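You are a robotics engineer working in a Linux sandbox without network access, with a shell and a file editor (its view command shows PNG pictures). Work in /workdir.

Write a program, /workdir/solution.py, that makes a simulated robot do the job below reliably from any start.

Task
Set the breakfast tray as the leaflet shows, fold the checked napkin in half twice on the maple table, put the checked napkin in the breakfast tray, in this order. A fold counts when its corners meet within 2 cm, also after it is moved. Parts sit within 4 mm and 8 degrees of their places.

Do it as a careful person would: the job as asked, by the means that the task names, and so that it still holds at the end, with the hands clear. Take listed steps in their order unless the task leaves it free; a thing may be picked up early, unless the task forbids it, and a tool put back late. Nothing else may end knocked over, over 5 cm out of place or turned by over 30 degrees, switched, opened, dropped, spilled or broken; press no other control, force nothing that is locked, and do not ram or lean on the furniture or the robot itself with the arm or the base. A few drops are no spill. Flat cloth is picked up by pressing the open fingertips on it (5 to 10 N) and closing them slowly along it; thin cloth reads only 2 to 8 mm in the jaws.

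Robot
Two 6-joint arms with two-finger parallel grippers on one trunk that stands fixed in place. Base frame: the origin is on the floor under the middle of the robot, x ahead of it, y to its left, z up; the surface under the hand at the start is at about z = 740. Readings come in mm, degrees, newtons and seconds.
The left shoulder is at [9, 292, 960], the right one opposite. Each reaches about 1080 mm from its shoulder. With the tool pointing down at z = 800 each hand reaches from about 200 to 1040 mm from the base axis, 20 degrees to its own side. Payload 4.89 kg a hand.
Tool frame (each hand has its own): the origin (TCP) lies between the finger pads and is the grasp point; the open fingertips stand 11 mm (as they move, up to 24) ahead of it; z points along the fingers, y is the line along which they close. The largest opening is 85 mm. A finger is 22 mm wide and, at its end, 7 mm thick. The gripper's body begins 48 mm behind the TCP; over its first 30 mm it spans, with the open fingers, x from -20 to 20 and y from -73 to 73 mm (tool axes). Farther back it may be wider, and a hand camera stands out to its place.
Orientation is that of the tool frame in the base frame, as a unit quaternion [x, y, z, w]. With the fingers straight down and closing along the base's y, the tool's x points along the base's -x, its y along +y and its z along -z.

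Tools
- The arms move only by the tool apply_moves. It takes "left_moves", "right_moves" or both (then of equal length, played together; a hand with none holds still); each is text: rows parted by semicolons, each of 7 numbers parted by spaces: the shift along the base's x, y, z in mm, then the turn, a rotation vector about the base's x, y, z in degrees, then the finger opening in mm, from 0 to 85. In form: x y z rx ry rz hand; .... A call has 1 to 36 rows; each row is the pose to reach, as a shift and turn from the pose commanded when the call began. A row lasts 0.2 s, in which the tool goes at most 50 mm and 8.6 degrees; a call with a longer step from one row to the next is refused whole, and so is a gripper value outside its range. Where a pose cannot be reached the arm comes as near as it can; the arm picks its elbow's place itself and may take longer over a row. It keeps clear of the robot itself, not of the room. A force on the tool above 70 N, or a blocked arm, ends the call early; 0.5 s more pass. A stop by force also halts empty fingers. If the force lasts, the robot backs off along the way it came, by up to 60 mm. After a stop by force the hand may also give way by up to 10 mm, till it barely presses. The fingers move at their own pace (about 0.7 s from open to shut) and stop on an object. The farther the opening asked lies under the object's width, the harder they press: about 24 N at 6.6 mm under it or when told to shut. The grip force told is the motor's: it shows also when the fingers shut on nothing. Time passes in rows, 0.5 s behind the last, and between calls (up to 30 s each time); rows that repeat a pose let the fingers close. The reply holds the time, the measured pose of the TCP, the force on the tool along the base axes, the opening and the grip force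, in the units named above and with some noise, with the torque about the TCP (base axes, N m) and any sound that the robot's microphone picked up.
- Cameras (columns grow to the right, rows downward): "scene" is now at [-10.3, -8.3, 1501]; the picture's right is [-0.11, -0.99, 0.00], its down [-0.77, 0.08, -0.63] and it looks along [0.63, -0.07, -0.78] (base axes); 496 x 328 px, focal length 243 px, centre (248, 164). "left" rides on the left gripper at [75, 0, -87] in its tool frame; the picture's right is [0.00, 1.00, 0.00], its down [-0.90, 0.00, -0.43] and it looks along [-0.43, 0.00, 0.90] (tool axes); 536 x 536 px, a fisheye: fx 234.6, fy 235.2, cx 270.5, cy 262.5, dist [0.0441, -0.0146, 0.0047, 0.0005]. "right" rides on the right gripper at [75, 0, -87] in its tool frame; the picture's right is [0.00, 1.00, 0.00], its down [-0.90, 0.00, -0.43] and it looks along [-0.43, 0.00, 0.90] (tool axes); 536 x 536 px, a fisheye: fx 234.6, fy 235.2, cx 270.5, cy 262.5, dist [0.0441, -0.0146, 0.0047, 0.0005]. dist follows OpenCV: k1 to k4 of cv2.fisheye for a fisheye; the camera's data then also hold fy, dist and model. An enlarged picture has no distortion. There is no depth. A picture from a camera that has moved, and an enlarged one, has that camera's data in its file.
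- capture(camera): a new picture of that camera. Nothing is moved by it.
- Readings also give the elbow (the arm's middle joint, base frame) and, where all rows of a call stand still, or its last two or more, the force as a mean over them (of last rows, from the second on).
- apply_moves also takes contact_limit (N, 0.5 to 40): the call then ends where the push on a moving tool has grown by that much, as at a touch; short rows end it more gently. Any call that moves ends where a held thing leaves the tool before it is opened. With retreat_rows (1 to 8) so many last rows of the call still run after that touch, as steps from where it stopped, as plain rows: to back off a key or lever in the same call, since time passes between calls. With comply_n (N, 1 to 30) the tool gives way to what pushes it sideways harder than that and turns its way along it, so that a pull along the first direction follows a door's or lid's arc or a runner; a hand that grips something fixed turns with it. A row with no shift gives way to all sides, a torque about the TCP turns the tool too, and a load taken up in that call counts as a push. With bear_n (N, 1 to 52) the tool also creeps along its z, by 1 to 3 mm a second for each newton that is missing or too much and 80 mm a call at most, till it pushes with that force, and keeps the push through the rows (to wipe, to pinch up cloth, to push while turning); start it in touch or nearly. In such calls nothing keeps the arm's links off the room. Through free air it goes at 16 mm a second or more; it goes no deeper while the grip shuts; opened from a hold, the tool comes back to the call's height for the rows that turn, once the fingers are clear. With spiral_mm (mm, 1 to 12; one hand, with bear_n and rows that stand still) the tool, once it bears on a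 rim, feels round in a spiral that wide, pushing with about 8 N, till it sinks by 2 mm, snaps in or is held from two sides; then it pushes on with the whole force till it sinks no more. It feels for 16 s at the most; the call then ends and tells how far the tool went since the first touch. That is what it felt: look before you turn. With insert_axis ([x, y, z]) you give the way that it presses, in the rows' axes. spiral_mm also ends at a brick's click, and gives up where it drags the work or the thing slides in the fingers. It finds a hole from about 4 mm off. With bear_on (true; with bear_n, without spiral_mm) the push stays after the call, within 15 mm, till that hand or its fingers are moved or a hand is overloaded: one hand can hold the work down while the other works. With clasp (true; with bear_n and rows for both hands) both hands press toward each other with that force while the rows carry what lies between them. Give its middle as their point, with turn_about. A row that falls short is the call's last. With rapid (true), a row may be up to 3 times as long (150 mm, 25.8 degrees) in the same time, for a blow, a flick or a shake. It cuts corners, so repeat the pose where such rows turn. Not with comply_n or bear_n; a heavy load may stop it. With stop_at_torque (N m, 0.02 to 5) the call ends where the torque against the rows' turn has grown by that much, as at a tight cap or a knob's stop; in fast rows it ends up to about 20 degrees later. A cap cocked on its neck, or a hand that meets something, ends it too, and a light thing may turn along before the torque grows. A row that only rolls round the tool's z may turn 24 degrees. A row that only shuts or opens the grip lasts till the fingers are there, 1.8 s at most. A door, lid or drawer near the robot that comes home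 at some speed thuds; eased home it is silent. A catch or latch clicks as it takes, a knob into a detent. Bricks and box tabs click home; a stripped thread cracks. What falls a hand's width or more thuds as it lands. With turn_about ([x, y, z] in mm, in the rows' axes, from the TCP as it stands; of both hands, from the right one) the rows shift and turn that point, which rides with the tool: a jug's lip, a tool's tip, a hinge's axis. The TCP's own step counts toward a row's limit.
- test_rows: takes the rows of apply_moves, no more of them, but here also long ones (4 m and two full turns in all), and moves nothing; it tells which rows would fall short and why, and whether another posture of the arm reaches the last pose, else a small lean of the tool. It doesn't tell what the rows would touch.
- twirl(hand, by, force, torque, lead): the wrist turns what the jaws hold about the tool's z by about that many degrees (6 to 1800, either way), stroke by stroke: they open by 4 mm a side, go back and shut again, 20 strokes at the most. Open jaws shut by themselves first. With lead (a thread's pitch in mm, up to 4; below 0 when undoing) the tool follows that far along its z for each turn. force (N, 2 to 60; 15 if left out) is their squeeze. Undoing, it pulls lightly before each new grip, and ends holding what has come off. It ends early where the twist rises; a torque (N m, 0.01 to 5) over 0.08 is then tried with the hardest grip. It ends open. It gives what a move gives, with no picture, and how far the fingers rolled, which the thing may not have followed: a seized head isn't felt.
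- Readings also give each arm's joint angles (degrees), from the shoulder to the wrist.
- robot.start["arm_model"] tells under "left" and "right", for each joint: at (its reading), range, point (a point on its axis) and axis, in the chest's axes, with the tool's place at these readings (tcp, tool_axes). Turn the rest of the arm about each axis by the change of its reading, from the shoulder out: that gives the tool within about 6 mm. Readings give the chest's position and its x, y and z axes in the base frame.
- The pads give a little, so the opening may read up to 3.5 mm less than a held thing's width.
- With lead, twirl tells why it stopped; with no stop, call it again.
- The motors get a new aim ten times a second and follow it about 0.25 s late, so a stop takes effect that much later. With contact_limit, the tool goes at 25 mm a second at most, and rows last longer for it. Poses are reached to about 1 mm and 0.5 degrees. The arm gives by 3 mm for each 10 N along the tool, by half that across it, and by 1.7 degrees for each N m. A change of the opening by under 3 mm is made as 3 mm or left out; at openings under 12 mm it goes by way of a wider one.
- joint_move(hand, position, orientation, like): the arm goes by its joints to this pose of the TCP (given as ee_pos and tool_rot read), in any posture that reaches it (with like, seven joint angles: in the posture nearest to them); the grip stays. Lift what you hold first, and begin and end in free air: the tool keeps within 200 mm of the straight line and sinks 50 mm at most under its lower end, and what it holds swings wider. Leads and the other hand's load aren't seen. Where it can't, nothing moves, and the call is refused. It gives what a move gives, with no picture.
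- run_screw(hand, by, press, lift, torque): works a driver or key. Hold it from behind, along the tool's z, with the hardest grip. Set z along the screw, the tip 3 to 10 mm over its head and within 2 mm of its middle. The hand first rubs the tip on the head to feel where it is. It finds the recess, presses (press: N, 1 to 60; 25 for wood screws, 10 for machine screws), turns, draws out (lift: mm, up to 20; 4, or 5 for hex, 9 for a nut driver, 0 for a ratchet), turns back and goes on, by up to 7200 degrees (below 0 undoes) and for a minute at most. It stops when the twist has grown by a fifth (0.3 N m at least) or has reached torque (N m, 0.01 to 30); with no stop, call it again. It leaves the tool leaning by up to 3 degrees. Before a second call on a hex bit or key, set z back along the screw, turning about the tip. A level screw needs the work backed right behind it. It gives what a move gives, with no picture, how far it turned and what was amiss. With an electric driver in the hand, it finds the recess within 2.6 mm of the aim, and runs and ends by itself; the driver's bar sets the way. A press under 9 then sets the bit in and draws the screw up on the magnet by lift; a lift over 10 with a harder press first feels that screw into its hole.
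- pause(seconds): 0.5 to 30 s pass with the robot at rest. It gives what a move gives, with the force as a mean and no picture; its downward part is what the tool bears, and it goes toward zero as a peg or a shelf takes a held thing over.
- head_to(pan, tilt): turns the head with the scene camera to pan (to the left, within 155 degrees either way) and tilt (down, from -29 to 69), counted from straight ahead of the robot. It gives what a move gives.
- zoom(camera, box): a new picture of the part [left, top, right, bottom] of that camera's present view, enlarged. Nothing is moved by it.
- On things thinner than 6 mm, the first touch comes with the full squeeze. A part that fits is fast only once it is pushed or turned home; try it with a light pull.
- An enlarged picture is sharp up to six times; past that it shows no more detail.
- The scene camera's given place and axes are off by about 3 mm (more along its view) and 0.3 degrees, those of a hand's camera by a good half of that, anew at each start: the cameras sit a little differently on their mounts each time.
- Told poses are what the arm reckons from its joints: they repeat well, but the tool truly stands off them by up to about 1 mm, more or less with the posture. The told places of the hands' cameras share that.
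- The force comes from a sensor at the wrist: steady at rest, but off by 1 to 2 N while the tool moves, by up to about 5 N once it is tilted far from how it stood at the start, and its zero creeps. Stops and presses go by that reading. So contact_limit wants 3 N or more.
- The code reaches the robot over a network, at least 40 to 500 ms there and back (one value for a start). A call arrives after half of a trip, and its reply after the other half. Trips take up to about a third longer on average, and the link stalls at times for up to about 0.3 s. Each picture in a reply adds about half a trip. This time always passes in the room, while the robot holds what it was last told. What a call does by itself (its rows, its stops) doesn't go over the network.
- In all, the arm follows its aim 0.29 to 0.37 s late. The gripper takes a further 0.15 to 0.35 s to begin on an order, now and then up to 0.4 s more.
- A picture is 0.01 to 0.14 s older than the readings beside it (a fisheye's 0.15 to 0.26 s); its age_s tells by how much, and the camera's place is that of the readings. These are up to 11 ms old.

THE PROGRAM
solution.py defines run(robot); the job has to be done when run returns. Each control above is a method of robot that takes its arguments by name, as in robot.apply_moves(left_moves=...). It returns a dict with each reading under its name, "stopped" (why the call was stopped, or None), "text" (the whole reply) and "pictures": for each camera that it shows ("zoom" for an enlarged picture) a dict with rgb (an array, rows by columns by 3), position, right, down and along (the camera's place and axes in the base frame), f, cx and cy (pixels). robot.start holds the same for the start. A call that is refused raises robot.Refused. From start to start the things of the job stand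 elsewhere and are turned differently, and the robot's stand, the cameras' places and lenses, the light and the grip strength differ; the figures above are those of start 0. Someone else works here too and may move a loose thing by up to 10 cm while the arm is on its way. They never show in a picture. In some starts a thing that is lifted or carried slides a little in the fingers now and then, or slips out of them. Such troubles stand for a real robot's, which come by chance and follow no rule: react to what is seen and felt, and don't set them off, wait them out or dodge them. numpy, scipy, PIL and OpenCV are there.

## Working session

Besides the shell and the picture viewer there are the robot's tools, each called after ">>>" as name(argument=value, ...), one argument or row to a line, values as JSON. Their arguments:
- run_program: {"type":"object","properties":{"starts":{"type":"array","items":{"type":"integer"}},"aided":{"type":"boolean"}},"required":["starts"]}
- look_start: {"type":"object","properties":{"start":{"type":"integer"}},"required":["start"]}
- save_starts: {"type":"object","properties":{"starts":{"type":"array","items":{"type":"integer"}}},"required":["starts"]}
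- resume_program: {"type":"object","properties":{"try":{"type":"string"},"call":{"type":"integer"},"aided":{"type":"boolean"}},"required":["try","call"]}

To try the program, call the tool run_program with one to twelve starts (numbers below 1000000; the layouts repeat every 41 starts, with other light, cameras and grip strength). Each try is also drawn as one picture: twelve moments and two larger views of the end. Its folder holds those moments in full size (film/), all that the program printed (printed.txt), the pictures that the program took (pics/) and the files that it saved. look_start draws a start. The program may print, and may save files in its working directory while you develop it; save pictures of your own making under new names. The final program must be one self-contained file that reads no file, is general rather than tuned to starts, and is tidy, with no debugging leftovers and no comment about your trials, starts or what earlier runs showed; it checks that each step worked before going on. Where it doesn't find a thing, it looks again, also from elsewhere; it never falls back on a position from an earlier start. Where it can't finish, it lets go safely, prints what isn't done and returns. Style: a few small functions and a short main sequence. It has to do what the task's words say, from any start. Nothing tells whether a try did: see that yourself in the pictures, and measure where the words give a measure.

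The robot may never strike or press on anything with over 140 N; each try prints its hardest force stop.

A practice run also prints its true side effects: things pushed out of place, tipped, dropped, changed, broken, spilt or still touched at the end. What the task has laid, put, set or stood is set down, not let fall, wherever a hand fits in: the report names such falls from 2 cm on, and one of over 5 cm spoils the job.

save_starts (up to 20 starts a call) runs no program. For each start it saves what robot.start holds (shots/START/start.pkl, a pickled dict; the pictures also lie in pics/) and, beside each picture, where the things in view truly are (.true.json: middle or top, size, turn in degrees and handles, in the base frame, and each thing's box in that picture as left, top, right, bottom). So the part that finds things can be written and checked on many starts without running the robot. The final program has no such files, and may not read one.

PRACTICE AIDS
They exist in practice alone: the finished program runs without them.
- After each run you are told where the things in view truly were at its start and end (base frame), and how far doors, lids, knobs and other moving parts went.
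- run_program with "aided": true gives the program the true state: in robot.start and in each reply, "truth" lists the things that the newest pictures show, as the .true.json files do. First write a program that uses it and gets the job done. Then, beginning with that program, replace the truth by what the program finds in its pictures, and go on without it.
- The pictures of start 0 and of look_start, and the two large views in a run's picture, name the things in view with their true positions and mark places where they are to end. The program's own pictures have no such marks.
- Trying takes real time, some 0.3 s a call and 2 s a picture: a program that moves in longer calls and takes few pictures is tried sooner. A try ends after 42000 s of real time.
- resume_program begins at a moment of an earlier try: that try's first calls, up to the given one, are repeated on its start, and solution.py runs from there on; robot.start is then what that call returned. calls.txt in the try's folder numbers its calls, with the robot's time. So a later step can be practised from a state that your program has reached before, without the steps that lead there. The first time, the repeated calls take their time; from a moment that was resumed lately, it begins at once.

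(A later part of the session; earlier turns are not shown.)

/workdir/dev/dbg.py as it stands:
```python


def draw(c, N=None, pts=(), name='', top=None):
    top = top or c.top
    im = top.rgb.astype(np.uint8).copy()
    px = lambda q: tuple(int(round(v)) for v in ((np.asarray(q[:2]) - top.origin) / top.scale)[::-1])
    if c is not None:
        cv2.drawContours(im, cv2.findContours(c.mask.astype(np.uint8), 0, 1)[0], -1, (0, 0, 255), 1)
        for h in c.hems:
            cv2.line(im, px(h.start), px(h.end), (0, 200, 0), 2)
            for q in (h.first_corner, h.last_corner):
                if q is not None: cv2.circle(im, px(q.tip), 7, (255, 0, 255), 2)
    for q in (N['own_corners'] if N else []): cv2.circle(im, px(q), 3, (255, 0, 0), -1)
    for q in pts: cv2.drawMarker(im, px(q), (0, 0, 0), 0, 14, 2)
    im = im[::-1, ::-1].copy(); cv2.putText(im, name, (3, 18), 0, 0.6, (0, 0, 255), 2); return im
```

```bash
cd /workdir && ls && ls dev src runs
```

```text
__pycache__
dev
pics
runs
shots
solution.py
src
start0
view
dev:
cloth.py
dbg.py
e1.py
e2.py
e3.py
e4.py
e5.py
e6.py
e7.py
e8.py
fake.py
hooks.py
kin.py
lib.py
mk.sh
mont.py
multi.py
reach.py
show.py
t_col.py
t_col2.py
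t_egg.py
t_egg2.py
t_holes.py
t_lay.py
t_leaf.py
t_mask.py
t_prof.py
t_scene.py
tips.py
util.py
views.py

runs:
003_start0
003_start1
003_start4
004_start0
005_start0
005_start11
005_start2
005_start3
005_start4
005_start9
006_start11
006_start13
006_start2
006_start20
006_start23
006_start29
006_start3
006_start4
006_start6
006_start9
007_start0
007_start1
007_start11
007_start13
007_start15
007_start17
007_start20
007_start3
007_start4
007_start6
007_start7
007_start9
008_start1
009_start1
009_start12
009_start17
009_start19
009_start23
009_start25
009_start28
009_start3
009_start30
009_start38
009_start6
009_start7
010_start10
010_start14
010_start15
010_start19
010_start2
010_start21
010_start24
010_start28
010_start31
010_start4
010_start5
010_start7
011_start2
012_start5

src:
a_base.py
b_tray.py
c_see.py
d_act.py
```

```bash
cd /workdir && cat src/a_base.py
```

```text
"""Set the breakfast tray, fold the checked napkin twice and lay it in the tray."""
from dataclasses import dataclass

import cv2
import numpy as np
from scipy import ndimage
from scipy.spatial.transform import Rotation

HANDS = ('left', 'right')
KEEP = np.nan
TABLE = 740.0           # height of the table top
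TOUCH = TABLE + 24.5    # height of the TCP when nearly shut fingertips rest on the table
ARM_BASE = {'left': np.array([60.0, 420.0]), 'right': np.array([60.0, -420.0])}
PARK = {'left': (400, 480), 'right': (400, -600)}
HIGH = 1065.0           # height of a parked hand


class Trouble(Exception):
    """A step cannot be finished."""


# ---------------------------------------------------------------- plane geometry

def unit(v):
    return np.asarray(v, float) / np.linalg.norm(v)


def perp(v):
    return np.array([-v[1], v[0]])


def heading(degrees):
    return np.array([np.cos(np.radians(degrees)), np.sin(np.radians(degrees))])


def bearing(v):
    return float(np.degrees(np.arctan2(v[1], v[0])))


def wrap(value, period):
    return (value + period / 2) % period - period / 2


def dist(a, b):
    return float(np.linalg.norm(np.subtract(a, b)))


# ---------------------------------------------------------------- arms and cameras

def pose(xy=(KEEP, KEEP), z=KEEP, yaw=KEEP, tilt=KEEP, lean=KEEP, grip=KEEP):
    """A hand's way point; what is left out stays as it is.

    The fingers point down and close across the heading `yaw`. `tilt` swings them toward that
    heading, `lean` swings them to its left. The camera sits on the side opposite the heading.
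    """
    return np.array([xy[0], xy[1], z, yaw, tilt, lean, grip], float)


def attitude(p):
    return Rotation.from_euler('ZXY', [p[3], p[5], 180 - p[4]], degrees=True)


def aim(point, back, yaw, tilt, grip=KEEP):
    """The way point from which the fingers point at a place, `back` mm away."""
    way = pose(point[:2], point[2], yaw, tilt, 0, grip)
    way[:3] -= attitude(way).apply([0, 0, back])
    return way


def easy_yaw(hand, xy, yaw):
    """Of the two headings that close the fingers along the same line, the one that suits the arm."""
    outward = bearing(xy - ARM_BASE[hand])
    return outward + wrap(yaw - outward, 180)


def project(picture, points):
    d = np.asarray(points, float) - picture['position']
    x, y, z = d @ picture['right'], d @ picture['down'], d @ picture['along']
    if picture.get('model') == 'fisheye':
        radius = np.hypot(x, y) + 1e-9
        angle = np.arctan2(radius, z)
        scale = angle * np.polyval([*picture['dist'][::-1], 1], angle ** 2) / radius
    else:
        scale = 1 / np.maximum(z, 1e-3)
    return np.stack([picture['cx'] + picture['f'] * x * scale,
                     picture['cy'] + picture.get('fy', picture['f']) * y * scale], -1)


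class Rig:
    """The robot, driven by absolute way points."""

    def __init__(self, robot):
        self.robot, self.reply = robot, robot.start
        self.yaw = {hand: 0.0 for hand in HANDS}
        self.grip = {hand: min(85.0, self.width(hand)) for hand in HANDS}
        self.cameras = dict(robot.start['pictures'])
        self.mounted = {hand: (self.position(hand), self.rotation(hand)) for hand in HANDS}
        self.offset = {hand: np.zeros(3) for hand in HANDS}

    def position(self, hand):
        return np.array(self.reply[hand + '_ee_pos'], float)

    def rotation(self, hand):
        return Rotation.from_quat(self.reply[hand + '_tool_rot'])

    def width(self, hand):
        return self.reply[hand + '_gripper_width']

    def pose(self, hand):
        upright = self.rotation(hand) * Rotation.from_euler('Y', -180, degrees=True)
        yaw, lean, tilt = upright.as_euler('ZXY', degrees=True)
        yaw = self.yaw[hand] + wrap(yaw - self.yaw[hand], 360)
        return np.array([*self.position(hand), yaw, -tilt, lean, self.grip[hand]])

    def move(self, step=40, left=None, right=None, **options):
        """Take one hand or both through way points; tells why the move stopped early, if it did."""
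        ways = {hand: np.atleast_2d(way) for hand, way in zip(HANDS, (left, right)) if way is not None}
        rapid = options.get('rapid')
        paths = {hand: [self.pose(hand)] for hand in ways}
        for k in range(max(map(len, ways.values()))):
            legs = {hand: np.nan_to_num((way[k] if k < len(way) else pose()) - paths[hand][-1])
                    for hand, way in ways.items()}
            count = max(max(np.linalg.norm(leg[:3]) / step, np.abs(leg[3:6]).sum() / (20 if rapid else 8))
                        for leg in legs.values())
            count = max(1, int(np.ceil(count)))
            for hand, leg in legs.items():
                start = paths[hand][-1]
                paths[hand] += [start + leg * (i + 1) / count for i in range(count)]
                if rapid:
                    paths[hand].append(start + leg)
        for first in range(1, len(next(iter(paths.values()))), 36):
            stopped = self.send({hand: path[first:first + 36] for hand, path in paths.items()}, options)
            if stopped:
                return stopped
        return None

    def travel(self, **ways):
        """A quick move through free air."""
        return self.move(step=100, rapid=True, **ways)

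    def insist(self, step=40, **ways):
        """A move that goes on to its last way point when it is cut short, as by a slip."""
        if self.move(step, **ways):
            self.move(step, **{hand: np.atleast_2d(way)[-1] for hand, way in ways.items()})

    def rows(self, paths):
        rows = {}
        for hand, path in paths.items():
            origin, back = self.position(hand), self.rotation(hand).inv()
            table = [(*(p[:3] - origin), *(attitude(p) * back).as_rotvec(degrees=True),
                      np.clip(np.nan_to_num(p[6], nan=self.grip[hand]), 0, 85)) for p in path]
            rows[hand + '_moves'] = '; '.join(' '.join(f'{v:.2f}' for v in row) for row in table)
        return rows

    def reaches(self, **paths):
        return 'fall short' not in self.robot.test_rows(**self.rows(paths))['text']

    def send(self, paths, options):
        self.reply = self.robot.apply_moves(**self.rows(paths), **options)
        for hand, path in paths.items():
            self.yaw[hand], self.grip[hand] = path[-1][3], path[-1][6]
        return self.reply['stopped']

    def capture(self, camera):
        self.cameras[camera] = self.robot.capture(camera=camera)['pictures'][camera]
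        if camera in HANDS:
            self.mounted[camera] = self.position(camera), self.rotation(camera)
        return self.cameras[camera]

    def camera(self, name):
        """A camera's data at its present place."""
        data = dict(self.cameras[name])
        if name in HANDS:
            origin, rotation = self.mounted[name]
            turn = self.rotation(name) * rotation.inv()
            data.update({axis: turn.apply(np.array(data[axis])) for axis in ('right', 'down', 'along')})
            data['position'] = self.position(name) + turn.apply(data['position'] - origin)
        return data

    def zoom(self, camera, xy, half, z=TABLE):
        """An enlarged picture of a level square."""
        data = self.camera(camera)
        seen = project(data, [(xy[0] + a, xy[1] + b, z) for a in (-half, half) for b in (-half, half)])
        size = np.array(data['rgb'].shape[1::-1])
        low = np.clip(seen.min(0), 0, size - 24)
        high = np.clip(seen.max(0), low + 24, size)
        picture = dict(self.robot.zoom(camera=camera, box=[int(v) for v in (*low, *high)])['pictures']['zoom'])
        if camera in HANDS:
            picture['position'] = picture['position'] + self.rotation(camera).apply(self.offset[camera])
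        return picture

    def tiles(self, camera, xy, half, z=TABLE):
        """The same in four quarters, for more detail."""
        steps = (-half / 2, half / 2)
        return [self.zoom(camera, (xy[0] + a, xy[1] + b), half / 2 + 12, z) for a in steps for b in steps]


# ---------------------------------------------------------------- top views

def blur(image, sigma):
    return cv2.GaussianBlur(np.asarray(image, np.float32), (0, 0), sigma)


def morph(mask, operation, radius):
    disc = cv2.getStructuringElement(cv2.MORPH_ELLIPSE, (2 * int(radius) + 1,) * 2)
    return cv2.morphologyEx(mask.astype(np.uint8), operation, disc) > 0


def away(mask):
    return cv2.distanceTransform((~mask).astype(np.uint8), cv2.DIST_L2, 5)


def largest(mask, weight=None):
    labels, count = ndimage.label(mask)
    if not count:
        return mask
    return labels == 1 + np.argmax(ndimage.sum(mask if weight is None else weight, labels, range(1, count + 1)))


class Top:
    """Pictures laid on a level plane; rows run along x, columns along y.

    `light`, `red` and `yellow` are logarithms of the brightness and of two colour ratios, less
    their values on the bare table, so they depend neither on exposure nor on colour cast.
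    """

    def __init__(self, pictures, centre, half, z=TABLE + 2, scale=1.0):
        self.z, self.scale, self.origin = z, scale, np.asarray(centre[:2], float) - half
        self.eye = np.asarray(pictures[0]['position'])
        steps = np.arange(int(2 * half / scale)) * scale
        grid = np.broadcast_arrays(self.origin[0] + steps[:, None], self.origin[1] + steps[None, :], float(z))
        total = weight = 0
        for picture in pictures:
            u, v = np.moveaxis(project(picture, np.stack(grid, -1)) - 0.5, -1, 0).astype(np.float32)
            rows, columns = picture['rgb'].shape[:2]
            share = np.clip(np.minimum(np.minimum(u, columns - 1 - u), np.minimum(v, rows - 1 - v)), 0, 40)
            total = total + share[..., None] * cv2.remap(np.ascontiguousarray(picture['rgb']), u, v, cv2.INTER_LINEAR)
            weight = weight + share
        self.seen = weight > 0
        self.rgb = total / np.maximum(weight, 1e-6)[..., None]
        level = np.clip(blur(self.rgb, 1) / 255, 0.02, 0.985)
        r, g, b = np.moveaxis(np.log(level) - 0.18 * np.log(1 - level ** 4), -1, 0)
        rough = blur(np.abs(blur(g - b, 2) - blur(g - b, 8)), 6)
        plain = self.seen & (rough < 0.035) & (g - b > 0.15)
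        plain = plain if plain.any() else np.ones_like(plain)
        bare = plain & (r > np.percentile(r[plain], 80) - 0.25)
        self.light, self.red, self.yellow = (c - np.median(c[bare]) for c in (r, r - g, g - b))

    def world(self, cells):
        return self.origin + np.asarray(cells, float) * self.scale

    def at(self, image, xy):
        cells = (np.asarray(xy) - self.origin) / self.scale
        flat = cells.reshape(-1, 2).T
        return ndimage.map_coordinates(np.asarray(image, np.float32), flat, order=1).reshape(cells.shape[:-1])
```

```bash
cd /workdir && cat src/d_act.py && cat dev/e8.py
```

```text
# ---------------------------------------------------------------- handling the napkin

GAPE = 42.0             # opening at the start of a pinch
REACH = GAPE / 2 + 7    # a pinch is centred this far inside the hem, so both fingertips stand on the cloth
MARGIN = 15.0           # and this far from the corner beside it
NEAREST = 113.0         # least distance between the two hands
HANG = 300.0            # height from which the napkin hangs free
PRESS = 4.0


@dataclass
class Hold:
    """Two pinches on one border, in the order that has the cloth on the left.

    Each is a place and the border's direction there. `span` is their distance when the border is
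    taut, and `corners` counts those of them that sit at a corner.
    """
    places: tuple
    directions: tuple
    span: float
    corners: int

    @property
    def turn(self):
        """Heading from the border into the cloth."""
        return float(wrap(bearing(self.places[0] - self.places[1]) - 90, 360))


def corner_hold(first, last, length):
    margin = min(MARGIN, (length - NEAREST) / 2)
    places = (first.tip + margin * first.first + REACH * first.second,
              last.tip + margin * last.second + REACH * last.first)
    return Hold(places, (first.first, -last.second), length - 2 * margin, 2)


def hem_holds(hem):
    """Holds on a hem: at its ends, and farther in for where an end is out of reach."""
    ends = [corner.tip + sign * MARGIN * hem.along if corner else None
            for corner, sign in ((hem.first_corner, 1), (hem.last_corner, -1))]
    firsts = [ends[0]] + [hem.start + d * hem.along for d in (26, 50, 80)]
    lasts = [ends[1]] + [hem.end - d * hem.along for d in (26, 50, 80)]
    inward = REACH * perp(hem.along)
    return [Hold((a + inward, b + inward), (hem.along, hem.along), (b - a) @ hem.along, int(i * j == 0))
            for i, a in enumerate(firsts) for j, b in enumerate(lasts) if a is not None and b is not None]


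def holds(cloth):
    """The ways to take the napkin with both hands, the best first."""
    found = [hold for hem in cloth.hems for hold in hem_holds(hem)]
    for a in cloth.corners:
        for b in cloth.corners:
            if 170 < dist(a.tip, b.tip) < SIDE + 12:
                way = unit(b.tip - a.tip)
                if way @ a.first > 0.8 and way @ b.second < -0.8:
                    found.append(corner_hold(a, b, SIDE))
    return sorted((hold for hold in found if hold.span >= NEAREST),
                  key=lambda hold: 0.1 * abs(hold.turn) - hold.span - 40 * hold.corners)


def tips(cloth):
    """Places to lift the napkin by with one hand and the way into the cloth from each, the best first."""
    options = [(dist(c.tip, cloth.centre) + 60, c.tip, unit(c.first + c.second)) for c in cloth.corners]
    ring = cloth.outline
    for tip, before, after in zip(ring, np.roll(ring, 12, 0), np.roll(ring, -12, 0)):
        inward = (before + after) / 2 - tip
        if np.linalg.norm(inward) > 5 and cloth.covers(tip + 40 * unit(inward)):
            options.append((dist(tip, cloth.centre) + 2 * np.linalg.norm(inward) - 50, tip, unit(inward)))
    return [(tip + 30 * inward, inward) for _, tip, inward in sorted(options, key=lambda option: -option[0])]


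def look_down(rig, xy, half=230):
    """Look at a square of the table with the right hand's camera."""
    rig.travel(left=pose(PARK['left'], HIGH, 0, 0, 0), right=pose(xy + (50, 0), TABLE + 1.9 * half, 0, 0, 0, 85))
    return see_cloth(rig.tiles('right', xy, half), xy, half)


def fingers_at(xy, height, yaw, tilt=0.0):
    """The way point that has the tips of nearly shut fingers at a height above the table."""
    return aim(np.array([*xy, TABLE + height]), TOUCH - TABLE, yaw, tilt)


def abreast(middle, span, height, turn=0.0):
    """Way points for two hands that hold a border, cameras outward. They lean apart where the wrists would meet."""
    tilt = max(0.0, NEAREST + 120 * np.sin(np.radians(turn)) ** 2 - span) / 9
    side = heading(turn + 90) * span / 2
    return {'left': fingers_at(middle + side, height, turn - 90, tilt),
            'right': fingers_at(middle - side, height, turn + 90, tilt)}


def together(steps):
    return {hand: [step[hand] for step in steps] for hand in steps[0]}


def raised(ways, height, grip=KEEP):
    return {hand: np.r_[way[:2], way[2] + height, way[3:6], grip] for hand, way in ways.items()}


def stroke(rig, hands, start, end, force):
    """Let a push on the table build up, then move the fingers at an even pace.

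    The slight rocking keeps the rows at their normal length.
    """
    openings = [start] * 2 + list(np.linspace(start, end, int(abs(end - start) / 5) + 1))
    rig.move(bear_n=force, **{hand: [pose(yaw=rig.pose(hand)[3] + 0.6 * (k % 2 == 0), grip=opening)
                                     for k, opening in enumerate(openings)] for hand in hands})


def pinch(rig, ways, clearance=9):
    """Press open fingertips on the cloth and close them."""
    rig.move(**together([raised(ways, 45, GAPE), raised(ways, clearance)]))
    rig.move(contact_limit=4, **raised(ways, -12))
    stroke(rig, ways, GAPE, 0, 7)


def holding(rig, hands=HANDS):
    return [hand for hand in hands if rig.width(hand) > 0.8]


def unpinch(rig, hands):
    """Undo a pinch: the fingertips press lightly and draw the ridge flat as they open."""
    rig.move(contact_limit=3, **{hand: pose(z=TOUCH - 8) for hand in hands})
    stroke(rig, hands, 0, GAPE, PRESS)
    rig.move(step=30, **{hand: pose(z=TOUCH + 70) for hand in hands})


def let_go(rig, hands):
    rig.move(**{hand: pose(grip=GAPE) for hand in hands})
    rig.move(step=30, **{hand: pose(z=TOUCH + 90) for hand in hands})


def approach(hold, turn):
    """Way points that bring both hands down on a hold; `turn` is the hold's own or the opposite one."""
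    order = (0, 1) if turn == hold.turn else (1, 0)
    middle, span = np.mean(hold.places, 0), dist(*hold.places)
    ways = abreast(middle, span, 0, turn)
    for hand, k in zip(HANDS, order):
        ways[hand][3] += wrap(bearing(hold.directions[k]) - ways[hand][3], 180)
    return [abreast(middle, 340, 220), abreast(middle, 290, 190, turn), raised(ways, 110, GAPE), ways]


def take(rig, bench, hold):
    """Pinch a hold and lift the napkin by it; tells how the hands stood, or None if it is out of reach."""
    if not all(bench.free(place, perp(along)) for place, along in zip(hold.places, hold.directions)):
        return None
    for turn in (hold.turn, float(wrap(hold.turn + 180, 360))):
        steps = approach(hold, turn)
        if abs(turn) < 105 and rig.reaches(**together(steps)):
            rig.travel(**together(steps[:-1]))
            pinch(rig, steps[-1])
            middle, span = np.mean(hold.places, 0), dist(*hold.places)
            rig.insist(**together([abreast(middle + k * (bench.lane + (70, 0) - middle), span + k * (hold.span - span),
                                           130 + k * (HANG - 130), turn * (1 - k)) for k in np.linspace(0, 1, 5)]))
            return turn
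    return None


def draw_on(rig, lane, span):
    """Draw the lower half of the hanging napkin onto the table over the front edge, which smooths it."""
    rig.insist(**together([abreast(lane + (-15, 0), span, HANG), abreast(lane + (-15, 0), span, 185)]))
    rig.insist(step=28, **together([abreast(lane + (x, 0), span, z) for x, z in ((135, 185), (205, 105))]))


def trail_out(rig, lane, hand, side):
    """Trail the napkin along the table from the corner that one hand holds; it starts on the given side."""
    start, end = (lane + (125, y * side) for y in (215, -215))
    rig.insist(**{hand: [pose(z=TOUCH + 240), fingers_at(start, 350, 0), pose(), fingers_at(end, 10, 0)]})
    unpinch(rig, [hand])
    return end


def trailing_corners(rig, lane, span):
    """The two corners that lie on the table while the opposite border is held, the left one first."""
    corners = []
    for hand, side, first_side in (('left', 1, heading(-90)), ('right', -1, heading(0))):
        guess = lane + (45, side * (span / 2 + MARGIN))
        cloth = see_cloth([rig.zoom(hand, guess, 90)], guess, 90)
        corners.append(cloth and cloth.outer_corner(guess, first_side))
    return corners


def fold_back(rig, corners, span):
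    """Bring the held corners back and down onto the lying ones."""
    middle, turn = np.mean(corners, 0), bearing(corners[0] - corners[1]) - 90
    rig.insist(step=20, **together([abreast(middle + x * heading(turn), span, z, turn)
                                    for x, z in ((120, 95), (60, 55), (REACH, 25), (REACH, 10))]))
def gather(rig, spot, inward, gape, keep, force=7, lean=0.0, height=18):
    """keep: 1 the inner finger stands still, 0 both move, -1 the outer one stands still"""
    yaw = easy_yaw('right', spot, bearing(inward) - 90); way = fingers_at(spot, 0, yaw); way[5] = -lean * np.sign(inward @ heading(yaw + 90)); ways = {'right': way}
    rig.travel(**raised(ways, 120, gape)); rig.move(**raised(ways, height)); rig.move(contact_limit=4, **raised(ways, -12))
    G = [gape] * 2 + list(np.linspace(gape, 0, int(gape / 5) + 1))
    rig.move(bear_n=force, right=[pose(spot + keep * inward * (gape - g) / 2, yaw=yaw + 0.6 * (k % 2 == 0), grip=g) for k, g in enumerate(G)])
    snap_tips(rig, 'right', 'pinched'); print(f' gather {gape} keep {keep} w', rig.width('right'), end=''); return yaw
def lay(rig, end, trailing, L, floor, yaw):
    start = end + 1.3 * L * trailing
    rig.insist(step=30, right=[pose(z=TOUCH + L + 50), fingers_at(start, L + 50, yaw), pose()]); print(' lifted w', rig.width('right'), end='')
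    rig.zoom('scene', rig.position('right')[:2], 110, 830); note(rig, 'scene')
    rig.insist(step=20, right=[fingers_at(start, floor + L + 5, yaw), fingers_at(end + 0.3 * L * trailing, floor + 0.25 * L, yaw), fingers_at(end, floor + 9, yaw)])
    snap_tips(rig, 'right', 'down'); N = TRUTH['checked napkin']; print(' down', gaps(N), end='')
    rig.move(right=pose(grip=16)); rig.move(step=12, right=[fingers_at(end - 30 * trailing, floor + 9, yaw), fingers_at(end - 45 * trailing, floor + 25, yaw)])
    rig.move(right=pose(z=TOUCH + 90))
def spine(cloth, guess):
    C, _ = cloth.box(); k = int(np.argmax([c.second @ guess for c in C])); return (C[k].tip + C[(k + 1) % 4].tip) / 2, C[k].second
def run(robot):
    rig = Rig(Spy(robot).resumed()); bench = true_bench(); lane = bench.lane
    cloth = report(rig, 'fold1', lane + (120, 0), 190); C, _ = cloth.box(); centre = np.mean([c.tip for c in C], 0); along = max((c.first for c in C), key=lambda v: v[1])
    yaw = gather(rig, centre, along, 42, 0); trailing = np.array([0, 1.0])
    lay(rig, lane + (120, -60), trailing, 125, 0, 0); cloth = report(rig, 'fold2', lane + (120, -10), 130)
    for n, outside in enumerate((8, 8, -4)):
        border, inward = spine(cloth, trailing); gape = 46
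        yaw = gather(rig, border + inward * (gape / 2 - outside), inward, gape, 1, lean=1.5, height=25)
        target, yaws, floor = (bench.tray.at(0, -39), bench.tray.yaw, 5) if n % 2 == 0 else (lane + (130, -60), 0, 0)
        turn = wrap(yaws - bearing(inward), 90); trailing = heading(bearing(inward) + turn)
        lay(rig, target - 35 * trailing, trailing, 108, floor, yaw + turn); cloth = report(rig, 'moved', target, 150)
        if max(gaps(TRUTH['checked napkin'])) > 60: break
```

```bash
cd /workdir && sed -i 's/way\[5\] = -lean \* np.sign/way[5] = lean * np.sign/' dev/e8.py && dev/mk.sh dev/e8.py && cat dev/hooks.py && cat dev/mk.sh && cat src/c_see.py
```

```text
import pickle, time, builtins
LOG = []; T0 = time.time(); TRUTH = {}
def print(*a, **k):
    with open('log.txt', 'a') as f: builtins.print(*a, **k, file=f)
class Spy:
    def __init__(s, robot): s._r = robot; s.start = robot.start; s.Refused = robot.Refused; s.calls = 0; s.keep(robot.start); s.npics = 0
    def resumed(s):
        s.start = dict(s._r.start); s.start['pictures'] = {c: s.capture(camera=c)['pictures'][c] for c in ('left', 'right', 'scene')}; return s
    def keep(s, r):
        if r.get('pictures') and r.get('truth') is not None: s.latest = r['truth']
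        for t in r.get('truth') or []: TRUTH[t['name'] + ('_top' if 'top' in t else '')] = t
    def __getattr__(s, name):
        def call(**kw):
            r = getattr(s._r, name)(**kw); s.calls += 1; s.keep(r); s.npics += name in ('zoom', 'capture')
            if name == 'apply_moves' and r['stopped'] and 'contact_limit' not in kw: print(f' [STOP call {s.calls}: {str(r["stopped"])[:70]}]', end='')
            if name == 'test_rows' and 'fall short' in r['text']: print(' [short:', r['text'][:110].replace('hand would fall short', '').replace('\n', ' '), ']', end='')
            return r
        return call
def note(rig, tag, **kw):
    N = TRUTH.get('checked napkin')
    LOG.append(dict(tag=tag, call=rig.robot.calls, npics=rig.robot.npics, t=rig.reply['time_s'], N=N, pose={h: rig.pose(h) for h in HANDS}, w={h: rig.width(h) for h in HANDS}, **kw))
    pickle.dump(LOG, open('log.pkl', 'wb')); return N
def snap_tips(rig, hand, tag):
    rig.zoom(hand, rig.position(hand)[:2], 60, rig.position(hand)[2] - 20); note(rig, tag, hand=hand)
_see = see_cloth; VIEWS = []
def see_cloth(pictures, centre, half, **kw):
    c = _see(pictures, centre, half, **kw)
    name = f'v{len(VIEWS):02d}.png'; VIEWS.append(name)
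    cv2.imwrite(name, draw(c, TRUTH.get('checked napkin'), name=name[:3], top=c.top if c else Top(pictures, centre, half, **kw))[:, :, ::-1])
    return c
def gaps(N):
    C = np.array(N['own_corners']); return [round(dist(C[i], C[j])) for i, j in ((0, 1), (1, 2), (2, 3), (3, 0), (0, 2), (1, 3))]
_pinch = pinch
def pinch(rig, ways, *a, **k):
    _pinch(rig, ways, *a, **k); note(rig, 'pinch', ways=ways)
    print(' pinch', [rig.width(h) for h in ways], [round(dist(rig.position(h)[:2], ways[h][:2])) for h in ways], end='')
def true_bench():
    tb, b = TRUTH['maple table_top']['top'], TRUTH['breakfast tray']; g = TRUTH.get('grey side tray', dict(centre=[tb[0] + 15, tb[1] + 228], yaw=-90))
    return Bench(np.array([tb[0] - 390, tb[1]]), Tray(np.array(b['centre'][:2]), b['yaw']), Tray(np.array(g['centre'][:2]), g['yaw'], (280, 330)))
def stage(rig, tag, **kw):
    N = note(rig, tag, view=len(VIEWS) - 1, **kw); print(f'\n{tag} v{len(VIEWS) - 1} call {rig.robot.calls} t {rig.reply["time_s"]:.0f} real {time.time() - T0:.0f} open {N["lies_open"]} top {N["top_z"] - 740:.0f}', gaps(N), end=''); return N

def report(rig, tag, xy, half):
    cloth = look_down(rig, xy, half); N = stage(rig, tag)
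    if cloth: C, stray = cloth.box(); print(' box', [round(dist(C[k].tip, C[k - 1].tip)) for k in range(2)], f'stray {stray:.0f} z', (np.array(N['own_corners'])[:, 2] - 740).round().astype(int).tolist(), end='')
    return cloth
#!/bin/sh
# usage: mk.sh extra files...
cd /workdir; cat src/[a-e]_*.py dev/dbg.py dev/hooks.py "$@" > solution.py; python -m py_compile solution.py


# ---------------------------------------------------------------- seeing the napkin

SIDE = 293.0    # length of the napkin's side
CHECK = 33.5    # period of its pattern
BORDER = 4.4    # a hem runs this far outside the middle of a stripe
ACROSS = np.linspace(2, 2 + CHECK, 16, endpoint=False)


@dataclass
class Corner:
    """A square corner; the cloth lies between its side `first` and the side left of that."""
    tip: np.ndarray
    first: np.ndarray

    @property
    def second(self):
        return perp(self.first)


@dataclass
class Hem:
    """A straight piece of the napkin's own border, with the cloth on its left."""
    start: np.ndarray
    end: np.ndarray
    quality: float
    first_corner: Corner = None
    last_corner: Corner = None

    @property
    def along(self):
        return unit(self.end - self.start)

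    @property
    def length(self):
        return dist(self.start, self.end)


def cloth_mask(top):
    """Where the napkin is. Its colours lie on one curve from white to yellow; wood is redder."""
    lit = top.seen & (top.light > -1.3)
    tint = np.clip(top.yellow, -0.3, 0.7)
    curve = np.array([-0.23, 0.36, -0.055])
    dots = morph(lit & (top.yellow > 0.26) & (top.red - np.polyval(curve, tint) < 0.07), cv2.MORPH_OPEN, 2 / top.scale)
    dots &= largest(away(dots) * top.scale < 24, dots)
    if dots.sum() * top.scale ** 2 < 400:
        return None
    gap = away(dots) * top.scale
    core = morph(dots, cv2.MORPH_CLOSE, 20 / top.scale) & lit
    curve[1:] += np.polyfit(tint[core], (top.red - np.polyval(curve, tint))[core], 1)
    shade = top.light - blur(top.light * dots, 14 / top.scale) / (blur(dots, 14 / top.scale) + 1e-12)
    features = np.dstack([70 + 900 * (top.red - np.polyval(curve, tint)),
                          120 + 150 * np.minimum(top.yellow, -0.22), 120 + 25 * np.clip(shade, -3, 0.2)])
    labels = np.where((gap > 32) | ~top.seen, cv2.GC_BGD, cv2.GC_PR_BGD).astype(np.uint8)
    labels[core | (lit & (gap < 24) & (features[..., 0] < 88) & (shade > -0.3))] = cv2.GC_PR_FGD
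    labels[morph(dots, cv2.MORPH_ERODE, 2 / top.scale) | morph(core, cv2.MORPH_ERODE, 10 / top.scale)] = cv2.GC_FGD
    box = ndimage.find_objects((gap < 48).astype(int))[0]
    part = np.ascontiguousarray(labels[box])
    cv2.setRNGSeed(0)
    cv2.grabCut(np.ascontiguousarray(features[box].clip(0, 255).astype(np.uint8)), part, None,
                np.zeros((1, 65)), np.zeros((1, 65)), 2, cv2.GC_INIT_WITH_MASK)
    labels[box] = part
    return ndimage.binary_fill_holes(largest(morph(labels & 1, cv2.MORPH_OPEN, 2 / top.scale)))


def straight_runs(outline, tolerance=4.0, least=45):
    count, ring, runs, last = len(outline), np.vstack([outline, outline]), [], 0
    for first in range(count):
        last, grew = max(last, first + 2), False
        while last + 1 < first + count:
            chord = ring[first:last + 2] - ring[first]
            if np.abs(chord @ perp(chord[-1])).max() >= tolerance * np.linalg.norm(chord[-1]):
                break
            last, grew = last + 1, True
        if grew and dist(ring[last], ring[first]) >= least:
            runs.append(ring[first:last + 1])
    return runs


def hem_offset(wave):
    """How far a hem lies from the line at which the phase of the stripes was taken."""
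    return wrap(np.angle(wave) * CHECK / (2 * np.pi) - BORDER, CHECK / 2)


class Cloth:
    """The napkin in a top view: its outline, hems and corners."""

    def __init__(self, top, mask):
        self.top, self.mask = top, mask.astype(np.float32)
        self.pattern = np.clip(1 - np.exp(-top.yellow - 0.24), 0, 0.62)
        self.pattern /= np.percentile(self.pattern[mask], 90)
        self.centre = top.world(np.argwhere(mask).mean(0))
        self.area = mask.sum() * top.scale ** 2
        self.outline = self.trace(mask)
        self.hems = self.find_hems()
        self.corners = []
        for corner in filter(None, (c for hem in self.hems for c in (hem.first_corner, hem.last_corner))):
            if all(dist(corner.tip, known.tip) > 12 for known in self.corners):
                self.corners.append(corner)

    def trace(self, mask, spacing=3.0):
        contour = max(cv2.findContours(mask.astype(np.uint8), cv2.RETR_EXTERNAL, cv2.CHAIN_APPROX_NONE)[0], key=len)
        ring = self.top.world(ndimage.gaussian_filter1d(contour[:, 0, ::-1].astype(float), 2, axis=0, mode='wrap'))
        if cv2.contourArea(ring.astype(np.float32), oriented=True) < 0:
            ring = ring[::-1]
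        ring = np.vstack([ring, ring[:1]])
        run = np.r_[0, np.cumsum(np.linalg.norm(np.diff(ring, axis=0), axis=1))]
        return np.stack([np.interp(np.arange(0, run[-1], spacing), run, c) for c in ring.T], 1)

    def covers(self, xy):
        return self.top.at(self.mask, xy) > 0.5

    def weave(self, origin, along, lengths, depths=ACROSS):
        """Complex amplitudes of the stripes that run along a strip and of those that cross it."""
        strip = self.top.at(self.pattern, origin + lengths[:, None, None] * along + depths[None, :, None] * perp(along))
        strip = (strip - strip.mean()) / 0.16
        return (np.mean(strip * np.exp(2j * np.pi * depths / CHECK)[None, :]),
                np.mean(strip * np.exp(2j * np.pi * lengths / CHECK)[:, None]))

    def hem_along(self, run):
        """The hem that a straight run of the outline follows; None where it is a mere fold."""
        middle = run[2:-2].mean(0)
        along = np.linalg.svd(run[2:-2] - middle, full_matrices=False)[2][0]
        along *= np.sign(along @ (run[-1] - run[0]))
        lengths = np.arange((run[0] - middle) @ along, (run[-1] - middle) @ along, 2.0)
        waves = {turn: self.weave(middle, heading(bearing(along) + turn), lengths)[0] for turn in range(-10, 11)}
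        turn = max(waves, key=lambda t: abs(waves[t]))
        wave = waves[turn]
        if abs(wave) < 0.55 or abs(hem_offset(wave)) > 4 or abs(np.radians(turn)) * np.ptp(lengths) > 9:
            return None
        along = heading(bearing(along) + turn)
        line = middle + perp(along) * hem_offset(wave) + np.arange(lengths[0] - 25, lengths[-1] + 25)[:, None] * along
        line = line[largest(self.covers(line + 7 * perp(along)) & ~self.covers(line - 9 * perp(along)))]
        return Hem(line[0], line[-1], abs(wave)) if len(line) > 40 else None

    def corner_at(self, guess, first_side):
        """The napkin's own corner near a place, if the cloth lies flat there, left of `first_side`."""
        sides = [heading(bearing(first_side) + turn) for turn in range(-12, 13, 2)]
        x = max(sides, key=lambda side: np.abs(self.weave(guess, side, ACROSS)).sum())
        y, waves = perp(x), np.array(self.weave(guess, x, ACROSS))
        if np.abs(waves).min() < 0.55 or np.abs(hem_offset(waves)).max() > 5.5:
            return None
        corner = guess + y * hem_offset(waves[0]) + x * hem_offset(waves[1])
        out = np.arange(10, 45, 3.0)[:, None]
        inside, outside = (self.covers(corner + np.vstack([out * x + d * y, out * y + d * x])).mean() for d in (6, -6))
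        return Corner(corner, x) if inside > 0.9 and outside < 0.1 else None

    def outer_corner(self, guess, first_side):
        """The square corner of the outline near a place, whether hems or folds make it."""
        ring, outward = self.outline, -unit(first_side + perp(first_side))
        near = np.linalg.norm(ring - guess, axis=1) < 70
        if not near.any():
            return None
        ring = np.roll(ring, -np.argmax(np.where(near, ring @ outward, -np.inf)), 0)
        ahead, behind = ring[4:22], ring[-21:-3]

        def misfit(x):
            offsets = np.r_[ahead @ perp(x) - np.median(ahead @ perp(x)), behind @ x - np.median(behind @ x)]
            return np.abs(offsets).mean()

        x = min((heading(bearing(first_side) + turn) for turn in range(-25, 26)), key=misfit)
        tip = x * np.median(behind @ x) + perp(x) * np.median(ahead @ perp(x))
        return Corner(tip, x) if misfit(x) < 4 else None

    def box(self):
        """The corners of the rectangle that fits the outline best, and how far the outline strays from it."""
        ring, tangents = self.outline, np.roll(self.outline, -3, 0) - np.roll(self.outline, 3, 0)
        tangents = tangents @ (1, 1j)
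        yaw = np.degrees(np.angle(np.sum(tangents ** 4))) / 4
        sides = [heading(yaw + 90 * k) for k in range(4)]
        lines = [np.median(ring[np.abs(np.angle(tangents / (side @ (1, 1j)))) < np.pi / 4] @ perp(side)) for side in sides]
        depth = np.min([ring @ perp(side) - line for side, line in zip(sides, lines)], 0)
        return ([Corner(perp(sides[k]) * lines[k] + perp(sides[k - 1]) * lines[k - 1], sides[k]) for k in range(4)],
                np.abs(depth).max())

    def find_hems(self):
        found, kept = filter(None, map(self.hem_along, straight_runs(self.outline))), []
        for hem in sorted(found, key=lambda h: -h.length * min(h.quality, 0.9)):
            middle = (hem.start + hem.end) / 2
            if not any(k.along @ hem.along > 0.9 and 0 < (middle - k.start) @ k.along < k.length for k in kept):
                hem.first_corner = self.corner_at(hem.start, hem.along)
                hem.last_corner = self.corner_at(hem.end, perp(hem.along))
                kept.append(hem)
        return kept


def see_cloth(pictures, centre, half, z=TABLE + 2, scale=1.0):
    top = Top(pictures, centre, half, z, scale)
    mask = cloth_mask(top)
    return Cloth(top, mask) if mask is not None and mask.sum() * scale ** 2 > 1500 else None
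```

>>> resume_program(
  try="010_start5",
  call=57,
  aided=true,
)

```text
start 5: the program ran to its end; ended at 163 s after 42 calls; force stops 0; side effects: none; picture: runs/013_start5/film.png
truly, at the start (base frame, mm): breakfast tray middle [678.0, -298.0, 751.0], turned -112.0 degrees; egg cup middle [714.0, 246.0, 766.0], turned -91.0 degrees; boiled egg middle [824.0, 246.0, 772.0], turned -91.0 degrees; egg cup middle [713.0, 166.0, 766.0], turned -91.0 degrees; boiled egg middle [823.0, 166.0, 772.0], turned -91.0 degrees; small salt shaker middle [628.0, 167.0, 772.0], turned -91.0 degrees; small pepper shaker middle [629.0, 247.0, 772.0], turned -91.0 degrees; checked napkin middle [736.0, -84.0, 762.0], its own corners [[789.0, -28.0, 741.0], [764.0, -142.0, 741.0], [766.0, -150.0, 748.0], [664.0, -22.0, 742.0]], 22% lying open; maple table top [722.0, 10.0, 740.0], turned -90.0 degrees; breakfast tray top [642.0, -283.0, 745.0], turned -112.0 degrees; grey side tray middle [734.0, 246.0, 749.0], turned -91.0 degrees
truly, at the end (base frame, mm): breakfast tray middle [678.0, -298.0, 751.0], turned -112.0 degrees; egg cup middle [714.0, 246.0, 766.0], turned -91.0 degrees; boiled egg middle [824.0, 246.0, 772.0], turned -91.0 degrees; egg cup middle [713.0, 166.0, 766.0], turned -91.0 degrees; boiled egg middle [823.0, 166.0, 772.0], turned -91.0 degrees; small salt shaker middle [628.0, 167.0, 772.0], turned -91.0 degrees; small pepper shaker middle [629.0, 247.0, 772.0], turned -91.0 degrees; checked napkin middle [652.0, -276.0, 752.0], its own corners [[589.0, -204.0, 746.0], [609.0, -217.0, 746.0], [639.0, -176.0, 747.0], [647.0, -174.0, 746.0]], 28% lying open; maple table top [722.0, 10.0, 740.0], turned -90.0 degrees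; breakfast tray top [642.0, -283.0, 745.0], turned -112.0 degrees; breakfast tray leaflet middle [1018.0, -97.0, 873.0], turned -89.0 degrees; teal t-shirt middle [705.0, 550.0, 777.0], its own corners (two of the hem, then the upper outer ends) [[623.0, 540.0, 746.0], [693.0, 554.0, 745.0], [752.0, 452.0, 745.0], [647.0, 624.0, 745.0]], the middle of its top edge [794.0, 524.0, 746.0], 20% lying open; small white wash tub middle [707.0, 535.0, 782.0], turned -90.0 degrees
```

```bash
cd /workdir && cat runs/013_start5/log.txt; echo; ls runs/013_start5; cat dev/views.py dev/tips.py
```

```text
fold1 v0 call 8 t 106 real 990 open 0.5 top 16 [292, 2, 291, 2, 293, 290] box [293, 145] stray 5 z [2, 2, 1, 1] gather 42 keep 0 w 4.1 lifted w 3.7 down [26, 28, 20, 40, 20, 43]
fold2 v1 call 25 t 133 real 1270 open 0.28 top 21 [21, 19, 21, 54, 40, 33] box [163, 145] stray 17 z [1, 1, 5, 1] gather 46 keep 1 w 8.1 lifted w 2.2 down [23, 52, 7, 63, 56, 57]
moved v2 call 42 t 160 real 1601 open 0.28 top 29 [24, 51, 8, 65, 57, 57] box [162, 155] stray 18 z [6, 6, 7, 6]
calls.txt
film
film.png
log.pkl
log.txt
pics
printed.txt
solution.py
v00.png
v01.png
v02.png
import sys; sys.path.insert(0,'dev')
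from util import *
# usage: views.py RUNNO size cols tags(comma) [starts...]  : the top views of those stages, a row a start ('+' before the tags: no row breaks)
no,S,cols,tags=sys.argv[1],int(sys.argv[2]),int(sys.argv[3]),sys.argv[4]; only=sys.argv[5:]; ims=[]
for d in runs(no):
    s=d.split('start')[1]
    if only and s not in only or not os.path.exists(d+'/log.pkl'): continue
    row=[label(cv2.resize(cv2.imread(f"{d}/v{l['view']:02d}.png")[:,:,::-1],(S,S),interpolation=cv2.INTER_AREA),f"     {s} {l['tag']}") for l in pickle.load(open(d+'/log.pkl','rb')) if l['tag'] in tags.strip('+').split(',') and 'view' in l]
    ims+=row+[np.zeros((S,S,3),np.uint8)]*(-len(row)%cols if tags[0]!='+' else 0)
save(ims,cols)
import sys; sys.path.insert(0,'dev')
from util import *
# usage: tips.py RUNNO size cols tags(comma) [starts...]
no,S,cols,tags=sys.argv[1],int(sys.argv[2]),int(sys.argv[3]),sys.argv[4]; only=sys.argv[5:]; ims=[]
for d in runs(no):
    s=d.split('start')[1]
    if only and s not in only or not os.path.exists(d+'/log.pkl'): continue
    row=[]
    for l in logged(d):
        if l['tag'] in tags.strip('+').split(','):
            im=cv2.imread(l['file'])[:,:,::-1].astype(float); im=(255*(im/255)**0.7).astype(np.uint8)
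            row.append(label(cv2.resize(im,(S,S),interpolation=cv2.INTER_AREA),f"{s} {l['call']} {l['tag']} {l['w']['right']}"))
    ims+=row+[np.zeros((S,S,3),np.uint8)]*(-len(row)%cols if tags[0]!='+' else 0)
save(ims,cols)
```

```bash
cd /workdir && python dev/views.py 013 500 3 fold1,fold2,moved && cp view/a.png view/b.png && python dev/tips.py 013 380 3 pinched,scene,down
```

```text
(no output)
```

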